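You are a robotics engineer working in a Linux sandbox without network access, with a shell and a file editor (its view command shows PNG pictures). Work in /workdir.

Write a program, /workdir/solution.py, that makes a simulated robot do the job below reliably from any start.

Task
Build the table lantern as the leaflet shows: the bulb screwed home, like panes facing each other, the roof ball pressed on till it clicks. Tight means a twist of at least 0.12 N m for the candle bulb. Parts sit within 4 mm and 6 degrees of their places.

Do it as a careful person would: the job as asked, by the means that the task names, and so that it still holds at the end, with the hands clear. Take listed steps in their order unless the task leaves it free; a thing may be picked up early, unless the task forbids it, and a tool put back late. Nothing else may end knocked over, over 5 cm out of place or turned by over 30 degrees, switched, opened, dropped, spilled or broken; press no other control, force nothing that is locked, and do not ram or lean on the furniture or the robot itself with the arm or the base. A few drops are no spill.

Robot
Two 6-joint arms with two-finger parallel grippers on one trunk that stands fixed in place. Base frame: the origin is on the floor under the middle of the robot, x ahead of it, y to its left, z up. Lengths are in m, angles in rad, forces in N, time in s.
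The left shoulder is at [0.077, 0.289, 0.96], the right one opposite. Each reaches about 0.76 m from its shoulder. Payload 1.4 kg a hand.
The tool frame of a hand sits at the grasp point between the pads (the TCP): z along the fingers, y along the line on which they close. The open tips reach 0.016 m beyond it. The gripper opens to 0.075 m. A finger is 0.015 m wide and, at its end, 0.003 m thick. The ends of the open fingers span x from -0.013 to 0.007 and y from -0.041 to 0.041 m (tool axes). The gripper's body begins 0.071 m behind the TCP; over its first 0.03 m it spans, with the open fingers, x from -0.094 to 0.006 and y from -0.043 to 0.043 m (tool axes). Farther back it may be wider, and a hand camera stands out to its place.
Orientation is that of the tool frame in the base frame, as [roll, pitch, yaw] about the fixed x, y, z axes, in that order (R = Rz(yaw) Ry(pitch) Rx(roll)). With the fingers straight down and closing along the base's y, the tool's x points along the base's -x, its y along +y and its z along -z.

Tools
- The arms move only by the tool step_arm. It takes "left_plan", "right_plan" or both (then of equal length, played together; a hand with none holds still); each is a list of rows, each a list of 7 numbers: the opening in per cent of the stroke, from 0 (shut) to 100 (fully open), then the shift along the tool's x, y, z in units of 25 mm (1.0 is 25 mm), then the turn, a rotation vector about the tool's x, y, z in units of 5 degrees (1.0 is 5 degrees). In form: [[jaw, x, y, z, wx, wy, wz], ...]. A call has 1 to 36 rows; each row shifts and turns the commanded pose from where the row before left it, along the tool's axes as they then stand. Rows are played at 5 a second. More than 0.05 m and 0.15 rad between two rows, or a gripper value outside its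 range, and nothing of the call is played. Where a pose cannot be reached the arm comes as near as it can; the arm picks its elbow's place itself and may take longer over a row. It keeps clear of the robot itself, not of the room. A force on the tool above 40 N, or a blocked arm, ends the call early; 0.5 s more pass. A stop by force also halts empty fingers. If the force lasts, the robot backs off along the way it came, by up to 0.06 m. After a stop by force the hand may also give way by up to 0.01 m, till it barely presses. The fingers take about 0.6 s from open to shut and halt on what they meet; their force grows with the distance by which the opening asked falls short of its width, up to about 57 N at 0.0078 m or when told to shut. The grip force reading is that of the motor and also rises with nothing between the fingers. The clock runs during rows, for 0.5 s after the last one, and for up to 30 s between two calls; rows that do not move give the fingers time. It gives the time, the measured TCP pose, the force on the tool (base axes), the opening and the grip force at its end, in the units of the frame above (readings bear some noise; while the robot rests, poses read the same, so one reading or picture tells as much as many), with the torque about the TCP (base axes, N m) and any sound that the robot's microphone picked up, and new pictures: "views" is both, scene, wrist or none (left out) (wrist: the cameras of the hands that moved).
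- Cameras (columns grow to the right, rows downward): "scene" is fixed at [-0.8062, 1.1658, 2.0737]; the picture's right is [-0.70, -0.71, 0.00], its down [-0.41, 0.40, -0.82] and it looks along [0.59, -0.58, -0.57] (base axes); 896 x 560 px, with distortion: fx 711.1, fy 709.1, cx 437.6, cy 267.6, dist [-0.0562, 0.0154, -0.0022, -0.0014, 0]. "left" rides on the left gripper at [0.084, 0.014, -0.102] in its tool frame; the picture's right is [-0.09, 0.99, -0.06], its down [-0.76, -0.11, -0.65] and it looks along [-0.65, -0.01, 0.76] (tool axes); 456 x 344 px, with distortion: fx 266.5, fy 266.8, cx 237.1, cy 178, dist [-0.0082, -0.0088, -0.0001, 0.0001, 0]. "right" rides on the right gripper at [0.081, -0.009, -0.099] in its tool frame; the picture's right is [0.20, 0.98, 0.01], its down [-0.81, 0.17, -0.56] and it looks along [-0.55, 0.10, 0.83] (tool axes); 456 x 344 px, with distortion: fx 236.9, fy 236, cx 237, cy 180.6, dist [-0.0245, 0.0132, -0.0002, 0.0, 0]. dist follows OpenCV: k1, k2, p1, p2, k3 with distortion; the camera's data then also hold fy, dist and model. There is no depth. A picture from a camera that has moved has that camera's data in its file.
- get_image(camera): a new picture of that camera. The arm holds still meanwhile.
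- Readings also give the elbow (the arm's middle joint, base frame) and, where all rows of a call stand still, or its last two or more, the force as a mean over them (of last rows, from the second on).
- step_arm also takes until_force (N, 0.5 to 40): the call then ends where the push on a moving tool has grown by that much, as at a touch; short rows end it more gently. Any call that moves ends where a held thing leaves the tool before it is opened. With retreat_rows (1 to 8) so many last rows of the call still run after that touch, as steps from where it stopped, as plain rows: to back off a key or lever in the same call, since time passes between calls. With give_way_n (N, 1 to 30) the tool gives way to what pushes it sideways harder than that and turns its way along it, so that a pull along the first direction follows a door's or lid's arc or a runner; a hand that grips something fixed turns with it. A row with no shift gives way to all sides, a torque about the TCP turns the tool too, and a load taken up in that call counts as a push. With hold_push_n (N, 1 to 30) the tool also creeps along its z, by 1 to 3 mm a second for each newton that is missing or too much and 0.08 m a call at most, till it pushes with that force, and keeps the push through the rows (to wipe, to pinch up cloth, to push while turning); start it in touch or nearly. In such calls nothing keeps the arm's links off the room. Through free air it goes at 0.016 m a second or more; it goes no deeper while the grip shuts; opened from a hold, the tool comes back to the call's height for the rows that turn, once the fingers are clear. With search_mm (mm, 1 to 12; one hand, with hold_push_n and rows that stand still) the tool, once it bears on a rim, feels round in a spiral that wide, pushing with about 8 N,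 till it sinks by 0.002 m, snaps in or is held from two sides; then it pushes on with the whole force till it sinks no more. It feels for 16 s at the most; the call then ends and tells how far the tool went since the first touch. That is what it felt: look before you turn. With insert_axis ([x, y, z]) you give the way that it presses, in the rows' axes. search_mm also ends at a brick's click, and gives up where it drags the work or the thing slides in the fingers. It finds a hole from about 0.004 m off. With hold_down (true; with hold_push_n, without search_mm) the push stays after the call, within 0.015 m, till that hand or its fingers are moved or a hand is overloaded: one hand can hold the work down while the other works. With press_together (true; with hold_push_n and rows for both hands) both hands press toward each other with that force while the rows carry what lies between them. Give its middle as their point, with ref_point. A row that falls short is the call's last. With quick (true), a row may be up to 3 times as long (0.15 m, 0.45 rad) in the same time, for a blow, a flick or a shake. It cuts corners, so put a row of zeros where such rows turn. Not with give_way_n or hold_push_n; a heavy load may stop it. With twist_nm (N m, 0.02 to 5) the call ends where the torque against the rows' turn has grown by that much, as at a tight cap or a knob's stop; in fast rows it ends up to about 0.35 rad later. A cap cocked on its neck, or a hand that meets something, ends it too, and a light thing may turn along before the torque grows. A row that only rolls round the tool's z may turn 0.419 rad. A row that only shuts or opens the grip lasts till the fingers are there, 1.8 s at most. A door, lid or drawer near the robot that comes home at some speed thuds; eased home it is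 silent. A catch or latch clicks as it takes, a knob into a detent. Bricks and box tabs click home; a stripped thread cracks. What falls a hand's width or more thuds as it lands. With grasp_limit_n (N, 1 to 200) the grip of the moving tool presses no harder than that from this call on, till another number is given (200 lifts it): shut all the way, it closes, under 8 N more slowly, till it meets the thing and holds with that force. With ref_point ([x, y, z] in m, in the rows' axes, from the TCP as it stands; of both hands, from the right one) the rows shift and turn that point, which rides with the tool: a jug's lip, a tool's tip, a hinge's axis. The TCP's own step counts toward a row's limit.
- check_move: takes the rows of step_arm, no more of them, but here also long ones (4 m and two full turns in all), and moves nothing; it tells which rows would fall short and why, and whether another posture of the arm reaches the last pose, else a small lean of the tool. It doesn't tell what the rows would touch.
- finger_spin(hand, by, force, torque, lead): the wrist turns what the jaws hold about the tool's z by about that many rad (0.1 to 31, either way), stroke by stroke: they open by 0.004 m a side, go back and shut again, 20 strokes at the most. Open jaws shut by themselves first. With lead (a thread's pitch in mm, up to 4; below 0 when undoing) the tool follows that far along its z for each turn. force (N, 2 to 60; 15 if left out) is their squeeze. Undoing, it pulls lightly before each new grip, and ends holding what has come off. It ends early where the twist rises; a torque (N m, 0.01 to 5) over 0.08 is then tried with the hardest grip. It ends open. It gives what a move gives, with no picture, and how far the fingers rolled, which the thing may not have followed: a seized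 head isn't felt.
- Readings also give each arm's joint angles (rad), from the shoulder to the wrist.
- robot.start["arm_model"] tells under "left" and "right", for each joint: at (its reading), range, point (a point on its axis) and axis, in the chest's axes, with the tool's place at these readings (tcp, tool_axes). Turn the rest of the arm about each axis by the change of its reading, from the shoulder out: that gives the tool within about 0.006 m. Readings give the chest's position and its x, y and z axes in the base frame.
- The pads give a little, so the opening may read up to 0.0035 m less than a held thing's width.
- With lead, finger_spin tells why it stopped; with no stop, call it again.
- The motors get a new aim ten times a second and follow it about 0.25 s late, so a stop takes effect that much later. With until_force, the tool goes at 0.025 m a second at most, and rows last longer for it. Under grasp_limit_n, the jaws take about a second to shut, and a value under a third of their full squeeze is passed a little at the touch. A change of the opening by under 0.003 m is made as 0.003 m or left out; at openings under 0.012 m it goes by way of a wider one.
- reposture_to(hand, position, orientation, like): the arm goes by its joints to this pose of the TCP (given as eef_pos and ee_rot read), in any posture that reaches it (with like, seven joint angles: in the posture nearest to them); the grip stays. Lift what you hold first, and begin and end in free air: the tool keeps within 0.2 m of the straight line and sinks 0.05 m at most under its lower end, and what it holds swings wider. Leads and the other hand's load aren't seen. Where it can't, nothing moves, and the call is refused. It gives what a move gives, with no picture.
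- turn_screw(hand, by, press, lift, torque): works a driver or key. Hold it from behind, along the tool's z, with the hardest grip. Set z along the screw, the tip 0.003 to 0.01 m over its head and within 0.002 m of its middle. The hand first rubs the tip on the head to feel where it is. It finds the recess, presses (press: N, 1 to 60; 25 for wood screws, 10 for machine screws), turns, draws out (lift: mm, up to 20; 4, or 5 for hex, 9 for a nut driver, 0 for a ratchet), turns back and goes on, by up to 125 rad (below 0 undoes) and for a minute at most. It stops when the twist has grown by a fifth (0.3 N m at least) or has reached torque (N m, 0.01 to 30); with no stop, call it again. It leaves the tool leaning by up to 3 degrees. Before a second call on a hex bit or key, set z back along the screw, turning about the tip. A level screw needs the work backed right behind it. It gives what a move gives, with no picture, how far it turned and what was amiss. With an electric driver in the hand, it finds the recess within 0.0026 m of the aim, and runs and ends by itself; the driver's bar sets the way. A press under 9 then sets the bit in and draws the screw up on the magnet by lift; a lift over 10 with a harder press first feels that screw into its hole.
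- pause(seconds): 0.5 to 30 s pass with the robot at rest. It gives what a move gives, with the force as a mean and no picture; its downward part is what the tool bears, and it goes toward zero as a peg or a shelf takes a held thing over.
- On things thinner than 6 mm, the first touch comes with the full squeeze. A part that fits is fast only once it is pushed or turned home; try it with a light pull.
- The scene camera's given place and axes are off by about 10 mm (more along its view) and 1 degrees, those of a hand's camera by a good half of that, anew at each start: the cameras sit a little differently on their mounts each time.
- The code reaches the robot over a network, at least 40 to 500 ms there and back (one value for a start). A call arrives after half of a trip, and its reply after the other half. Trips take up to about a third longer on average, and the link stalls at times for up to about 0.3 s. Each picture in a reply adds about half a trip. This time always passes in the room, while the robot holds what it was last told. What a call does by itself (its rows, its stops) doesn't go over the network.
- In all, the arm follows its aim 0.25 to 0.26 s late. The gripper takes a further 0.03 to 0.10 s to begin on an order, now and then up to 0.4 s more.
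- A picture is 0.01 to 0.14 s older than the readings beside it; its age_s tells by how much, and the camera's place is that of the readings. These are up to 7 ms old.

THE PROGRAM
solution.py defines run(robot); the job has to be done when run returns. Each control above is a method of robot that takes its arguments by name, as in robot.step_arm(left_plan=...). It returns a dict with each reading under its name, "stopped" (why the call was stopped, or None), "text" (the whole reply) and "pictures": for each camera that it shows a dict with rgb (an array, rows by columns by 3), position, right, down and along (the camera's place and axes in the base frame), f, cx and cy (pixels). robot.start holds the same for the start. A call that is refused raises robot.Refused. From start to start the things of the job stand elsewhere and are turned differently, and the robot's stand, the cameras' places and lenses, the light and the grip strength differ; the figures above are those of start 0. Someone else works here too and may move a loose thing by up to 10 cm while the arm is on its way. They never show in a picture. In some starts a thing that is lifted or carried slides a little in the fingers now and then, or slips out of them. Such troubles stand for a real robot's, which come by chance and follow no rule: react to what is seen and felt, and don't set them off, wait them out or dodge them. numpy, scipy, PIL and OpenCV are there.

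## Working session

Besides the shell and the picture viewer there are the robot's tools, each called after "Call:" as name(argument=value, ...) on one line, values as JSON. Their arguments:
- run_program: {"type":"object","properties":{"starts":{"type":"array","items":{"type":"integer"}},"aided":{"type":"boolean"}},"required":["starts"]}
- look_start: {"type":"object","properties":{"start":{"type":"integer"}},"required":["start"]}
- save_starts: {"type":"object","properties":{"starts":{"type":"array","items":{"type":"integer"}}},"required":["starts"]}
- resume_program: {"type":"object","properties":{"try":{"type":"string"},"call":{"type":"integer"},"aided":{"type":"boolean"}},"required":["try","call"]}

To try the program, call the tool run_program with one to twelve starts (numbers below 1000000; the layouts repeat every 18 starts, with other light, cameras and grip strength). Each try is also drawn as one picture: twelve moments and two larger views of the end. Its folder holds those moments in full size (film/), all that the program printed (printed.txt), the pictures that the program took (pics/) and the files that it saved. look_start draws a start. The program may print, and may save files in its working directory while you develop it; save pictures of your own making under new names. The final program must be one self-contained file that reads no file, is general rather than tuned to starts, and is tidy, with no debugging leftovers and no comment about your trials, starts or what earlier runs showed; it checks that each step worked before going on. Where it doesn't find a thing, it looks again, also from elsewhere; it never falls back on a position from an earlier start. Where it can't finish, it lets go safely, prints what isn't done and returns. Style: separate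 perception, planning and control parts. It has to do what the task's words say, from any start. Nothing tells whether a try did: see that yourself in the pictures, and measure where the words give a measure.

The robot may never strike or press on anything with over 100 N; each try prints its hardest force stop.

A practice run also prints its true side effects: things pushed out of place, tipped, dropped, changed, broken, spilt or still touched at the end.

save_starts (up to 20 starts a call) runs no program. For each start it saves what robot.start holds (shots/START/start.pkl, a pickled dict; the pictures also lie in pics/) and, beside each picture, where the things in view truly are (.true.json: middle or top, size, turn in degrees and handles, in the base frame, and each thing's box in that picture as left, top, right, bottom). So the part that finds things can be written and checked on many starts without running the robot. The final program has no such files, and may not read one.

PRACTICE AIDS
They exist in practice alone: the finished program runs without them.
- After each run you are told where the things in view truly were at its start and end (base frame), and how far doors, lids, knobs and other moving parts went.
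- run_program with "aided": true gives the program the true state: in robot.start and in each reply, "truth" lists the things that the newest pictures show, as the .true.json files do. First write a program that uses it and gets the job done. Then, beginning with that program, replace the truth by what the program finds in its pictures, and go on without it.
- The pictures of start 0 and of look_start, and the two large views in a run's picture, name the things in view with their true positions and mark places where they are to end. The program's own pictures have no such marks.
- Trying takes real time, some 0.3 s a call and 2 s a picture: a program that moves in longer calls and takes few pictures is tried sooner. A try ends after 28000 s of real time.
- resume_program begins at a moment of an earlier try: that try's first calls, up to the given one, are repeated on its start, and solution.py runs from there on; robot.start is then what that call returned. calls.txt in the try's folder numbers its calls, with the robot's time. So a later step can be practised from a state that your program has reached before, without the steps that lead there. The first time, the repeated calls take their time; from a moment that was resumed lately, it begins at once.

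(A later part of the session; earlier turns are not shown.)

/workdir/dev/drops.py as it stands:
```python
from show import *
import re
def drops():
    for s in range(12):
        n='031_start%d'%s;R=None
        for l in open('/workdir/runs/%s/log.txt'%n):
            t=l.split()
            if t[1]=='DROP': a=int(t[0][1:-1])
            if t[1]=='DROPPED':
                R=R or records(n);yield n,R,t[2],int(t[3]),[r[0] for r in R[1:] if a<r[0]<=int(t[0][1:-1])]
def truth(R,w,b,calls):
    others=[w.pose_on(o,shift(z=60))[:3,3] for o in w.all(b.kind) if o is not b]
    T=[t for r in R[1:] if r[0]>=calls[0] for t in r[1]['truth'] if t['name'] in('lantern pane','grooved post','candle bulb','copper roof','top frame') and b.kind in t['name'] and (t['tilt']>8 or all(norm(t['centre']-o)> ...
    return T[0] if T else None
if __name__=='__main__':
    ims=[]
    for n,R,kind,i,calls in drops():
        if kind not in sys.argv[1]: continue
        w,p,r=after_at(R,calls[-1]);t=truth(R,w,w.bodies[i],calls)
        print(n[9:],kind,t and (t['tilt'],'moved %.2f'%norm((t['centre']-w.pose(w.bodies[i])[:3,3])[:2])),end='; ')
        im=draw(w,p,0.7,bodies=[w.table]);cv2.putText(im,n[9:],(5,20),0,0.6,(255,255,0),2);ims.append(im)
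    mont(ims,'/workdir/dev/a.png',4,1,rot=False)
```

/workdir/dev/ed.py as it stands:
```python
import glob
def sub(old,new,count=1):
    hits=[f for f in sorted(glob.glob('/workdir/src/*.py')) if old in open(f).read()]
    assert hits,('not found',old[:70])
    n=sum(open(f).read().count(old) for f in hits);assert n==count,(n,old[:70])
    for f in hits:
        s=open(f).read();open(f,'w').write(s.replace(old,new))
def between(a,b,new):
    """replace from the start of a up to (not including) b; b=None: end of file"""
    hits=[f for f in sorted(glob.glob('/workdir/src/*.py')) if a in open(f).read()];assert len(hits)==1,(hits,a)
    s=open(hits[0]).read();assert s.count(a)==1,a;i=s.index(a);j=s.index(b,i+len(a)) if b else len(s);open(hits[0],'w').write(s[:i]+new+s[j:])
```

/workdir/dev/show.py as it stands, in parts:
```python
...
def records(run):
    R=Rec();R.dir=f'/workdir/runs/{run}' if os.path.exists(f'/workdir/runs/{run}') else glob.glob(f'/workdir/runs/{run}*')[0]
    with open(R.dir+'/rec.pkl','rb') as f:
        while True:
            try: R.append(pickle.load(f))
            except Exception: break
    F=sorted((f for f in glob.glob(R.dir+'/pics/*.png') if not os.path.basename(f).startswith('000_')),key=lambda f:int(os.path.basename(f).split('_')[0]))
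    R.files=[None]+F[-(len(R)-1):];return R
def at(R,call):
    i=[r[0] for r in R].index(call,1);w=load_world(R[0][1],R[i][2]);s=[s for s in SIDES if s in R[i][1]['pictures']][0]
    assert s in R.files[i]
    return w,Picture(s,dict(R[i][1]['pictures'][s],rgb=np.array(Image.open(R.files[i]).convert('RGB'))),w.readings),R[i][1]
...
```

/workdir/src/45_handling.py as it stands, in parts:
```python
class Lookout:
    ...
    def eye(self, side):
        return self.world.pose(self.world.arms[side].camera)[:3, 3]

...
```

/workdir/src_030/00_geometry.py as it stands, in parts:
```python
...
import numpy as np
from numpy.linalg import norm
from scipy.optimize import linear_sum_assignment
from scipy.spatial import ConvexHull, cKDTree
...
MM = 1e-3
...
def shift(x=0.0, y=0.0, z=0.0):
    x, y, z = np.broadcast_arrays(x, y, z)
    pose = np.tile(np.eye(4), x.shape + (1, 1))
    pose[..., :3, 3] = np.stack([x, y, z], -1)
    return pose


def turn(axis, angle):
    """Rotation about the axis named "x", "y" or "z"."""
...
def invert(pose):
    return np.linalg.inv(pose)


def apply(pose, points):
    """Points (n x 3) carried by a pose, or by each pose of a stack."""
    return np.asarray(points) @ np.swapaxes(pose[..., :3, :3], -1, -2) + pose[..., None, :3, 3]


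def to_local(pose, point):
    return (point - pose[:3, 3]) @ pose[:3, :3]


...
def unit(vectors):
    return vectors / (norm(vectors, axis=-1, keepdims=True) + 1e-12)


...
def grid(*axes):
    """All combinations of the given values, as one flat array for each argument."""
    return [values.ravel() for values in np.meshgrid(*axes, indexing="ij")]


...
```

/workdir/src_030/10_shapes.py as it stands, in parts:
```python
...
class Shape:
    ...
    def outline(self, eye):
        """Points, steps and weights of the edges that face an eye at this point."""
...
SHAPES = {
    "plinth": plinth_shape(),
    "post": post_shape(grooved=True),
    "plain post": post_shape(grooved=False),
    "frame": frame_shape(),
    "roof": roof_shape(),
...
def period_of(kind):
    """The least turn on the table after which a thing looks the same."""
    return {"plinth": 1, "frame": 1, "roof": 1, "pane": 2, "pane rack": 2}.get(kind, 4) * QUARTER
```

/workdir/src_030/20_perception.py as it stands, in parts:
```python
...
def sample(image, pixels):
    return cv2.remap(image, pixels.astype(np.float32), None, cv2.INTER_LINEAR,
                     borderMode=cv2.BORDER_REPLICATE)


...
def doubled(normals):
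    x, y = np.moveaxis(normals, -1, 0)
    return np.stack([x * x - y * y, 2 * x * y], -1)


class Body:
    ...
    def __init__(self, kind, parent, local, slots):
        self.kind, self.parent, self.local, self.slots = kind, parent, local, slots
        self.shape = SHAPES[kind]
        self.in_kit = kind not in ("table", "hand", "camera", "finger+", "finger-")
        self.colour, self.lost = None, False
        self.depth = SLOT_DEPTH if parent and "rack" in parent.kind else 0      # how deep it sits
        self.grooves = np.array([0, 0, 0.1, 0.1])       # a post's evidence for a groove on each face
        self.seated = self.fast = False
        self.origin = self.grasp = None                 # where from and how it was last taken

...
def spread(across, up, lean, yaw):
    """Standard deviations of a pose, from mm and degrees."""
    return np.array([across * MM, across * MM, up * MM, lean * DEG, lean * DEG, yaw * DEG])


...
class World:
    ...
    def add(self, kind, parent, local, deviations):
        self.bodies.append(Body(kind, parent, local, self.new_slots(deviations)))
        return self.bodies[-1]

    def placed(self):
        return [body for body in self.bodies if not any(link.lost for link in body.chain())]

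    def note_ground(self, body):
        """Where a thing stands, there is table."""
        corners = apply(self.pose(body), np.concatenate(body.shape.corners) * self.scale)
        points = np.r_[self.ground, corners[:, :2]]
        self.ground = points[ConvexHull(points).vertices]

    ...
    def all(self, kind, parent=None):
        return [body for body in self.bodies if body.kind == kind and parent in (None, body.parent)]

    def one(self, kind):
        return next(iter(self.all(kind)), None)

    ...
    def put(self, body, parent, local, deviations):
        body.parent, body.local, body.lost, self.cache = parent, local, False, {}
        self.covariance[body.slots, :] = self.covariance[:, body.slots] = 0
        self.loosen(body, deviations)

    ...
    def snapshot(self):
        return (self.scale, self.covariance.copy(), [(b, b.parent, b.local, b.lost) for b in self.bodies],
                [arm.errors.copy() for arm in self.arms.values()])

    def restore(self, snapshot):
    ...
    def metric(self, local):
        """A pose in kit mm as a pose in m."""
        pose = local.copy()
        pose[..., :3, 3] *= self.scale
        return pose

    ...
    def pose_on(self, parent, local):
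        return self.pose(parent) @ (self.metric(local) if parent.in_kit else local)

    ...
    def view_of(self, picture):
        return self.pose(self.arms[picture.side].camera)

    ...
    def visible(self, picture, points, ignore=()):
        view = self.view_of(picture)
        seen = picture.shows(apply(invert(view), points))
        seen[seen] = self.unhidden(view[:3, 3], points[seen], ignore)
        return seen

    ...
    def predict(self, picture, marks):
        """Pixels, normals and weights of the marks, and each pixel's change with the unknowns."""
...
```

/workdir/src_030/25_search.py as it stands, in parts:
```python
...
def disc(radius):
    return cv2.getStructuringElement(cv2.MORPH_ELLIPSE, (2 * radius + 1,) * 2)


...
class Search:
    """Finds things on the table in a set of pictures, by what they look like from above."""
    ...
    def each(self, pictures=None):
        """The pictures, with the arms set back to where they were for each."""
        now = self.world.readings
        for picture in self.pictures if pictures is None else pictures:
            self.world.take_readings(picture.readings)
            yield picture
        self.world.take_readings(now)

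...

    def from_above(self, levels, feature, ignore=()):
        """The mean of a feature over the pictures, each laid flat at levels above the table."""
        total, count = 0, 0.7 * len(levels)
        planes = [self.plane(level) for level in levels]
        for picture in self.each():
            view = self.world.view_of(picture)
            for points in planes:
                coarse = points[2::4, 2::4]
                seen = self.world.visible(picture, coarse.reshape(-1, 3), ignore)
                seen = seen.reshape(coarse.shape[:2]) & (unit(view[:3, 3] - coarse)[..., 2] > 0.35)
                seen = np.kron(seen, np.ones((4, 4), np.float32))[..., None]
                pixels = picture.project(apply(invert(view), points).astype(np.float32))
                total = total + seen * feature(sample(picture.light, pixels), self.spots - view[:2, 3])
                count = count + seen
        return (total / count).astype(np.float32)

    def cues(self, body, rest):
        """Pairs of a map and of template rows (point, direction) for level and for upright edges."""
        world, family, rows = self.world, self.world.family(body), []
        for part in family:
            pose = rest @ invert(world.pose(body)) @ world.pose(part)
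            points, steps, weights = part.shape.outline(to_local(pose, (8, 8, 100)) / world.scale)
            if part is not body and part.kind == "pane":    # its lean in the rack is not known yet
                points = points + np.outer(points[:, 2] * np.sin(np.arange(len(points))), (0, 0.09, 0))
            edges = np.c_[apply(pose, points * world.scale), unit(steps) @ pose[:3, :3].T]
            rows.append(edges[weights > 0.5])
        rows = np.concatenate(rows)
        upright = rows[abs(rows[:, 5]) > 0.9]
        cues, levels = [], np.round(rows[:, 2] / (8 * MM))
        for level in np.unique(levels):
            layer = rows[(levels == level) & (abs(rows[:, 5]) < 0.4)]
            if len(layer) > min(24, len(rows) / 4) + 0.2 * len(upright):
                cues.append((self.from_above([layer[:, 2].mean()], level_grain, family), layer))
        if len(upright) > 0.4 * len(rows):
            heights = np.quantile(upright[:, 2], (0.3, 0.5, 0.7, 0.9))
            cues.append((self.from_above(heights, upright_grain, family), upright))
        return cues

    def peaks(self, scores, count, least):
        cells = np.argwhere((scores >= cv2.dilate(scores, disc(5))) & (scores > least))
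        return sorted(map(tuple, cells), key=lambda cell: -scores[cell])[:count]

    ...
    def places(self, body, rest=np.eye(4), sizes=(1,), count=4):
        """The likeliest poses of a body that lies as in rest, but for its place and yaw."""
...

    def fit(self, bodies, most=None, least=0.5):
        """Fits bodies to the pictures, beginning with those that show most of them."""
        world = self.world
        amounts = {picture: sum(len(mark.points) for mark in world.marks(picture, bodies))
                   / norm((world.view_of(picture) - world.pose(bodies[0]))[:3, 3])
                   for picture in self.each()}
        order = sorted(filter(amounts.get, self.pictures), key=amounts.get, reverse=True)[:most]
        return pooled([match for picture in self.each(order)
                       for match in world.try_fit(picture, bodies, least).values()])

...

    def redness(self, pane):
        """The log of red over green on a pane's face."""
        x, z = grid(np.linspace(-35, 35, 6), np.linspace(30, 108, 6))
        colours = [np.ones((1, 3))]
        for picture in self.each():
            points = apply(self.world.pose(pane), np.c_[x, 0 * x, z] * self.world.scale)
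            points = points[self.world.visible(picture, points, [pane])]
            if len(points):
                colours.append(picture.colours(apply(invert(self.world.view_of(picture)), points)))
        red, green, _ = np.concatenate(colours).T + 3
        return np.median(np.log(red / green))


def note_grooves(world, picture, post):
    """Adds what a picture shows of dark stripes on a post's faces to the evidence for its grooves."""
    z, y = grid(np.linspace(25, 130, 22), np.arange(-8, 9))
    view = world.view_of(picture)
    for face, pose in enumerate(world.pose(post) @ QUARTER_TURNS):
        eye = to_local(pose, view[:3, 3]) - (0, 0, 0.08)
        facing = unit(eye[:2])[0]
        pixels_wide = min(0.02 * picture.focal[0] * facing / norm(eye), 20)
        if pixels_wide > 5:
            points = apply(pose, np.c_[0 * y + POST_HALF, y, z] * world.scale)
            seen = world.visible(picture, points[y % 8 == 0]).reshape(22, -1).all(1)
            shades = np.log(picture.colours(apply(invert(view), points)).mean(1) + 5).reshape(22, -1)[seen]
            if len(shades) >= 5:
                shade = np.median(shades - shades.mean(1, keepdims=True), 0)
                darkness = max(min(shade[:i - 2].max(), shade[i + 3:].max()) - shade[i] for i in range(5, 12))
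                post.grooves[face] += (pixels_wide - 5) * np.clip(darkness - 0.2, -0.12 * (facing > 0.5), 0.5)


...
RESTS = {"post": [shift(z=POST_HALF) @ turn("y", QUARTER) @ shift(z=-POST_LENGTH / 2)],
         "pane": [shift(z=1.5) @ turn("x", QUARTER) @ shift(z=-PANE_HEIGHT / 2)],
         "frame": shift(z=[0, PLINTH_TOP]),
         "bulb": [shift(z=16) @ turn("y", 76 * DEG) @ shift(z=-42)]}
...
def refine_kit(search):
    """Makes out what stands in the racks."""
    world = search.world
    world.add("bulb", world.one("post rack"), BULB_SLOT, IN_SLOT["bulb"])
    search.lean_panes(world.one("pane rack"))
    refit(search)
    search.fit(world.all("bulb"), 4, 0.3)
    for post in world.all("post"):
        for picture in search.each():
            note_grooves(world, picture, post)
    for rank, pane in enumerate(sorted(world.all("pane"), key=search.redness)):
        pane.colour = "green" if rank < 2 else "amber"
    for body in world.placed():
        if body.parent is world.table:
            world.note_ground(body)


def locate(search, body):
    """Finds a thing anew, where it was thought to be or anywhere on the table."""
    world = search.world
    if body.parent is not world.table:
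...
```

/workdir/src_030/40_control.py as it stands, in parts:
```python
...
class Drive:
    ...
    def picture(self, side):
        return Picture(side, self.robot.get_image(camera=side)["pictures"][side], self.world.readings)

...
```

```bash
cd /workdir/dev && cat > e3.py <<'E'
from ed import *
sub('''    def from_above(self, levels, feature, ignore=()):
        """The mean of a feature over the pictures, each laid flat at levels above the table."""
''','''    def from_above(self, levels, feature, ignore=(), masks=None):
        """The mean of a feature over the pictures, each laid flat at levels above the table."""
''')
sub('''                total = total + seen * feature(''','''                if masks:
                    seen *= sample(masks[picture], pixels)[..., None]
                total = total + seen * feature(''')
sub('''    def cues(self, body, rest):
''','''    def unexplained(self, picture):
        """A mask that leaves out the edges of the things whose places are known."""
        mask, marks = np.ones(picture.size[::-1], np.float32), self.world.marks(picture, self.world.placed())
        columns, rows = np.round(self.world.predict(picture, marks)[0]).astype(int).T
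        mask[rows, columns] = 0
        return cv2.erode(mask, disc(3))

    def cues(self, body, rest):
''')
sub('''    def fit(self, bodies, most=None, least=0.5):
''','''    def leaning_places(self, body, rest, count=6):
        """The likeliest poses of a fallen part that lies much as in rest, but leans on other things."""
        world, step, rest = self.world, 6 * MM, self.world.metric(rest)
        masks = {picture: self.unexplained(picture) for picture in self.each()}
        volume = np.array([self.from_above([level * step], level_grain, [body], masks) for level in range(14)])
        i, j = np.clip((world.pose(body)[:2, 3] - self.ORIGIN) // self.CELL, 0, self.SHAPE).astype(int)
        volume = np.pad(volume, [(0, 0), (120, 120), (120, 120), (0, 0)])[:, i:i + 240, j:j + 240]
        windows = sliding_window_view(np.moveaxis(volume, 3, 1).copy(), (160, 160), (2, 3))
        points, steps, weights = body.shape.outline(to_local(rest, (8, 8, 100)) / world.scale)
        rows = np.c_[points * world.scale, unit(steps)][(weights > 0.5) & (abs(unit(steps) @ rest[2, :3]) < 0.4)]
        rows, corners = rows[::len(rows) // 60 + 1], np.concatenate(body.shape.corners) * world.scale
        length, width, _ = abs(apply(rest, corners)).max(0)
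        yaw, pitch, roll, rise = grid(np.arange(0, period_of(body.kind), step / np.hypot(length, width)),
                                      np.arange(-4, 5) * step / length, np.arange(-4, 5) * step / width, [0, 2, 4])
        poses = turn("z", yaw) @ turn("y", pitch) @ turn("x", roll) @ rest
        poses[:, 2, 3] += rise * step - apply(poses, corners)[..., 2].min(1)
        poses = poses[np.hypot(pitch, roll) < 0.42 - 0.06 * rise]
        best, which = np.zeros((160, 160), np.float32), np.zeros((160, 160), int)
        for number, pose in enumerate(poses):
            x, y, z = np.round(apply(pose, rows[:, :3]) / (self.CELL, self.CELL, step)).astype(int).T
            wanted = np.float32(doubled(unit(rows[:, 3:] @ pose[:2, :3].T) * (1, -1)) / len(rows))
            score = np.tensordot(wanted, windows[np.minimum(z, 13), :, x + 40, y + 40])
            which[score > best] = number
            best = np.maximum(best, score)
        return [shift(*self.ORIGIN + (np.add(cell, (i, j)) - 80) * self.CELL) @ poses[which[cell]]
                for cell in self.peaks(best, count, 0.5 * best.max())]

    def fit(self, bodies, most=None, least=0.5):
''')
sub('''from numpy.linalg import norm
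''','''from numpy.lib.stride_tricks import sliding_window_view
from numpy.linalg import norm
''')
E
python e3.py; cat > t20.py <<'E'
from drops import *
def mid(w,b,pose):
    k=np.concatenate(b.shape.corners);return apply(pose,[(k.min(0)+k.max(0))/2*w.scale])[0]
def cases(kinds,starts):
    for n,R,kind,i,calls in drops():
        if kind not in kinds or int(n[9:]) not in starts: continue
        last=[r[0] for r in R[-6:]];w=at(R,last[-1])[0];b=w.bodies[i]
        P=[at(R,c)[1] for c in (calls+last if 'close' not in kinds else calls)]
        T=[t for r in R[-6:] for t in r[1]['truth']];tp=next(t for t in T if 'plinth' in t['name']);off=mid(w,w.one('plinth'),w.pose(w.one('plinth')))-tp['centre']
        t=truth(R,w,b,last) or truth(R,w,b,calls);yield n[9:],w,b,P,t,t['centre']+off
if __name__=='__main__':
  for n,w,b,P,t,c in cases(sys.argv[1],eval(sys.argv[2])):
    S=Search(w,P);t0=time.time();out=[]
    if b.kind=='post': b.shape=SHAPES['plain post']
    poses=S.leaning_places(b,RESTS.get(b.kind,[np.eye(4)])[0]);t1=time.time()-t0
    for p in poses:
        s=w.snapshot();w.put(b,w.table,p,spread(3,3,3,3));m=S.fit([b],4,0.35);out.append('%d>%d %.2f/%d'%(norm(mid(w,b,w.pose_on(w.table,p))-c)*1e3,norm(mid(w,b,w.pose(b))-c)*1e3,*m));w.restore(s)
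    print(n,b.kind,t['tilt'],'%.0fs'%t1,' | '.join(out[:5]),flush=True)
E
(python t20.py pane "range(6)" > o1.txt 2>&1 & python t20.py pane "range(6,12)" > o2.txt 2>&1; wait; cat o1.txt o2.txt)
```

```text
0 pane 100 5s 271>276 0.67/252 | 360>369 0.53/226 | 283>284 0.48/146 | 108>109 0.39/328 | 5>3 0.63/258
1 pane 71 4s 273>272 0.51/185 | 203>200 0.67/315 | 5>3 0.87/304 | 314>316 0.46/212 | 120>116 0.48/261
2 pane 101 4s 14>13 0.60/237 | 116>110 0.42/318 | 106>100 0.45/364 | 224>225 0.30/291 | 401>401 0.43/120
3 pane 87 4s 3>4 0.83/271 | 347>347 0.65/211 | 288>290 0.74/174 | 282>283 0.60/163 | 215>219 0.45/314
4 pane 90 4s 1>2 0.93/475 | 151>152 0.48/161 | 146>146 0.54/275 | 145>144 0.52/325 | 173>177 0.41/317
5 pane 90 4s 255>258 0.61/158 | 244>242 0.51/229 | 285>283 0.41/232 | 248>248 0.53/218 | 256>255 0.43/212
6 pane 89 5s 322>324 0.56/185 | 5>4 0.73/357 | 301>302 0.43/190 | 125>127 0.39/244 | 142>141 0.34/301
7 pane 82 4s 293>293 0.53/178 | 218>218 0.44/273 | 180>178 0.45/303 | 160>164 0.37/258 | 6>3 0.63/363
8 pane 50 4s 297>296 0.46/248 | 249>247 0.53/203 | 176>177 0.39/49 | 239>239 0.47/200 | 43>44 0.42/185
9 pane 90 5s 213>212 0.39/353 | 216>213 0.37/346 | 373>376 0.45/331 | 4>4 0.85/270 | 125>126 0.42/226
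10 pane 90 4s 1>1 0.84/303 | 171>163 0.52/301 | 314>316 0.41/226 | 235>237 0.59/164 | 314>315 0.44/240
11 pane 90 4s 4>3 0.81/216 | 372>371 0.68/168 | 140>141 0.49/272 | 241>244 0.85/188 | 154>154 0.41/292
```

```bash
cd /workdir/dev && cat > e4.py <<'E'
from ed import *
between('''    def redness(self, pane):''','''def note_grooves''','''    def tint(self, body, pose):
        """The logs of red and of blue over green where a body's surface would be in this pose."""
        surface, colours = body.shape.surface(12), [np.ones((1, 3))]
        surface = apply(pose, surface[::len(surface) // 80 + 1] * self.world.scale)
        for picture in self.each():
            points = surface[self.world.visible(picture, surface, [body])]
            if len(points):
                colours.append(picture.colours(apply(invert(self.world.view_of(picture)), points)))
        red, green, blue = np.log(np.concatenate(colours).T + 3)
        return np.median([red - green, blue - green], 1)


''')
sub('''    for rank, pane in enumerate(sorted(world.all("pane"), key=search.redness)):
        pane.colour = "green" if rank < 2 else "amber"
    for body in world.placed():
        if body.parent is world.table:
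            world.note_ground(body)
''','''    for body in world.placed():
        if body.in_kit:
            body.tint = search.tint(body, world.pose(body))
        if body.parent is world.table:
            world.note_ground(body)
    for rank, pane in enumerate(sorted(world.all("pane"), key=lambda pane: pane.tint[0])):
        pane.colour = "green" if rank < 2 else "amber"
''')
sub("self.colour, self.lost = None, False","self.colour, self.tint, self.lost = None, None, False")
E
python e4.py; cat > t21.py <<'E'
from t20 import *
for n,w,b,P,t,c in cases(sys.argv[1],eval(sys.argv[2])):
    R=records('031_start'+n);w0=at(R,R[11][0])[0];b0=w0.bodies[w.bodies.index(b)];b.tint=Search(w0,[at(R,r[0])[1] for r in R[1:11]]).tint(b0,w0.pose(b0))
    S=Search(w,P);out=[]
    if b.kind=='post': b.shape=SHAPES['plain post']
    poses=S.leaning_places(b,RESTS.get(b.kind,[np.eye(4)])[0],10)
    if b.kind=='post': poses+=S.places(b)
    for k,p in enumerate(poses):
        d=norm(S.tint(b,w.pose_on(w.table,p))-b.tint);e=norm(mid(w,b,w.pose_on(w.table,p))-c)*1e3
        if d<0.35 or e<15:
            s=w.snapshot();w.put(b,w.table,p,spread(3,3,3,3));m=S.fit([b],4,0.35);out.append('%s%d:%.2f %.2f/%d'%('*%d*'%(norm(mid(w,b,w.pose(b))-c)*1e3)*int(e<15),k,d,*m));w.restore(s)
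    print(n,b.kind,t['tilt'],b.tint,' | '.join(out[:5]),flush=True)
E
(python t21.py pane,post,bulb,frame,roof "range(6)" > o1.txt 2>&1 & python t21.py pane,post,bulb,frame,roof "range(6,12)" > o2.txt 2>&1; wait; cat o1.txt o2.txt | sort -k2,2 -s)
```

```text
3 bulb 97 [ 0.01 -0.17] *9*0:0.04 0.29/80 | *2*1:0.05 0.56/81 | 2:0.17 0.45/106 | 3:0.25 0.27/46 | 4:0.26 0.40/43
5 bulb 97 [ 0.06 -0.14] 0:0.32 0.43/111 | *7*1:0.07 0.49/106 | 2:0.18 0.29/59 | 3:0.22 0.35/75 | 4:0.23 0.22/91
6 bulb 80 [ 0.04 -0.15] 0:0.20 0.44/97 | *6*1:0.11 0.30/17 | 2:0.05 0.22/98 | 3:0.16 0.18/100 | 4:0.15 0.29/120
10 bulb 97 [ 0.07 -0.13] *3*0:0.03 0.85/114 | 1:0.21 0.46/66 | 2:0.30 0.56/55 | 3:0.31 0.48/45 | 4:0.12 0.43/131
0 frame 14 [ 0.24 -0.27] *5*0:0.08 0.72/657
1 frame 0 [ 0.29 -0.25] *4*0:0.03 0.93/620 | 1:0.05 0.54/637 | 2:0.06 0.48/604 | 3:0.18 0.33/626
9 frame 15 [ 0.21 -0.31] *1*0:0.03 0.90/702 | 2:0.19 0.37/216 | 3:0.13 0.38/477 | 4:0.17 0.34/287 | 5:0.05 0.42/270
11 frame 0 [ 0.32 -0.26] *5*0:0.03 0.86/565 | 1:0.07 0.49/592 | 2:0.17 0.34/387
0 pane 100 [-0.25 -0.68] *3*4:0.17 0.63/258 | 5:0.32 0.80/168
1 pane 71 [-0.08 -0.55] 0:0.33 0.51/185 | *3*2:0.19 0.87/304 | 9:0.31 0.41/189
2 pane 101 [ 0.35 -1.34] *13*0:0.14 0.60/237
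3 pane 87 [-0.1  -0.66] *4*0:0.34 0.83/271 | 1:0.31 0.65/211 | 6:0.25 0.44/179 | 7:0.23 0.56/199 | 8:0.25 0.53/247
4 pane 90 [ 0.5  -1.27] *2*0:0.04 0.93/475
5 pane 90 [-0.23 -0.71] 
6 pane 89 [-0.18 -0.48] *4*1:0.19 0.73/357
7 pane 82 [ 0.47 -0.84] 2:0.34 0.45/303 | 3:0.23 0.37/258 | *3*4:0.04 0.63/363 | 6:0.35 0.48/278 | 9:0.34 0.50/290
8 pane 50 [-0.02 -0.31] 0:0.22 0.46/248 | 1:0.21 0.53/203 | 2:0.30 0.39/49 | 3:0.21 0.47/200 | 4:0.12 0.42/185
9 pane 90 [ 0.41 -0.81] 0:0.28 0.39/353 | 1:0.28 0.37/346 | *4*3:0.16 0.85/270 | 4:0.33 0.42/226
10 pane 90 [-0.08 -0.61] *1*0:0.35 0.84/303 | 6:0.34 0.42/290
11 pane 90 [ 0.64 -1.04] *3*0:0.41 0.81/216
0 post 0 [ 0.17 -0.47] 0:0.18 0.49/210 | 1:0.20 0.34/126 | 2:0.22 0.59/176 | 3:0.22 0.55/217 | 4:0.21 0.60/260
1 post 0 [ 0.24 -0.37] 0:0.14 0.42/183 | 1:0.12 0.30/206 | 2:0.12 0.42/225 | 3:0.12 0.36/290 | 4:0.13 0.29/246
2 post 89 [ 0.13 -0.57] 0:0.12 0.47/320 | *11*1:0.03 0.69/341 | 2:0.10 0.67/315 | 3:0.13 0.70/286 | 4:0.13 0.42/281
3 post 0 [ 0.19 -0.39] 0:0.09 0.37/265 | 1:0.10 0.49/274 | 2:0.07 0.30/230 | 3:0.22 0.38/284 | 4:0.09 0.52/279
4 post 89 [ 0.27 -0.47] *11*0:0.10 0.64/333 | 1:0.17 0.26/263 | 2:0.23 0.37/282 | 3:0.15 0.40/191 | 4:0.15 0.42/210
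5 post 90 [ 0.15 -0.56] *5*0:0.15 0.71/317 | 1:0.21 0.57/221 | 2:0.20 0.56/228 | 3:0.20 0.54/228 | 4:0.21 0.60/234
6 post 90 [ 0.17 -0.36] *1*0:0.07 0.94/317 | 1:0.17 0.43/394 | 2:0.21 0.47/194 | 3:0.19 0.36/366 | 4:0.19 0.33/338
7 post 57 [ 0.25 -0.64] 1:0.22 0.37/243 | 2:0.26 0.42/229 | 3:0.22 0.37/316 | 4:0.31 0.41/259 | 6:0.35 0.40/131
8 post 90 [ 0.21 -0.38] *5*0:0.08 0.88/285 | 1:0.04 0.22/195 | 2:0.19 0.38/226 | 3:0.14 0.35/282 | 4:0.15 0.39/253
9 post 90 [ 0.17 -0.5 ] 0:0.09 0.54/175 | 1:0.22 0.71/252 | 2:0.28 0.59/236 | 3:0.34 0.30/260 | 4:0.18 0.46/205
10 post 90 [ 0.25 -0.43] 0:0.26 0.45/218 | 1:0.26 0.55/213 | *4*2:0.02 0.84/172 | 3:0.24 0.48/293 | 4:0.24 0.39/290
11 post 90 [ 0.23 -0.56] 0:0.06 0.57/296 | 1:0.09 0.46/298 | 2:0.05 0.61/274 | 3:0.21 0.32/301 | 4:0.28 0.37/295
2 roof 0 [ 0.48 -0.65] *2*0:0.01 0.88/506 | 5:0.15 0.36/510
7 roof 0 [ 0.55 -0.77] *5*0:0.09 0.84/469 | 3:0.19 0.36/223
8 roof 136 [ 0.53 -0.72] 
```

```bash
cd /workdir && wc -l src/*.py && ls dev runs | head -150
```

```text
   202 src/00_geometry.py
   251 src/10_shapes.py
   438 src/20_perception.py
   394 src/25_search.py
   550 src/30_planning.py
   157 src/40_control.py
   409 src/45_handling.py
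   171 src/50_job.py
  2572 total
dev:
a.png
b.png
balls.pkl
balls.py
base0.py
build.py
clut.py
drops.py
dry.py
e1.py
e10.py
e2.py
e3.py
e4.py
e5.py
e6.py
e7.py
e8.py
e9.py
ed.py
err.pkl
err.py
err2.py
fail_plan.pkl
fail_route.pkl
fing.py
fit1.py
fit2.py
fr.py
fr2.py
grooves.npy
hooks.py
hooks_old.py
job0.py
k.py
kin0.py
kp.py
l.sh
lay.py
lay18.png
lib.py
log.sh
m0.png
m1.png
mock.py
mont.py
mv.py
o1.txt
o2.txt
path.py
plot.py
pokes.py
prof.py
rel.py
replay.py
s1.py
show.py
slides.py
spy.py
sum.py
summ.py
sv.py
t1.py
t10.py
t11.py
t12.py
t13.py
t14.py
t15.py
t16.py
t17.py
t18.py
t19.py
t2.py
t20.py
t21.py
t3.py
t4.py
t5.py
t6.py
t7.py
t8.py
t9.py
tilt.py
tr.py
u1.py
u2.py
vis0.py
worlds
x_drop.py
zoom.py

runs:
002_start7
003_start3
004_start10
004_start3
005_start15
006_start0
007_start0
008_start0
009_start0
010_start0
011_start0
012_start0
013_start0
014_start0
015_start0
016_start0
017_start0
018_start0
019_start0
020_start0
021_start0
022_start0
023_start0
024_start0
025_start0
025_start1
025_start10
025_start11
025_start2
025_start3
025_start4
025_start5
025_start6
025_start7
025_start8
025_start9
026_start12
026_start13
026_start14
026_start15
026_start16
026_start17
027_start1
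027_start13
027_start2
027_start9
028_start0
028_start1
028_start10
028_start12
028_start2
028_start3
028_start4
028_start5
028_start6
028_start7
```

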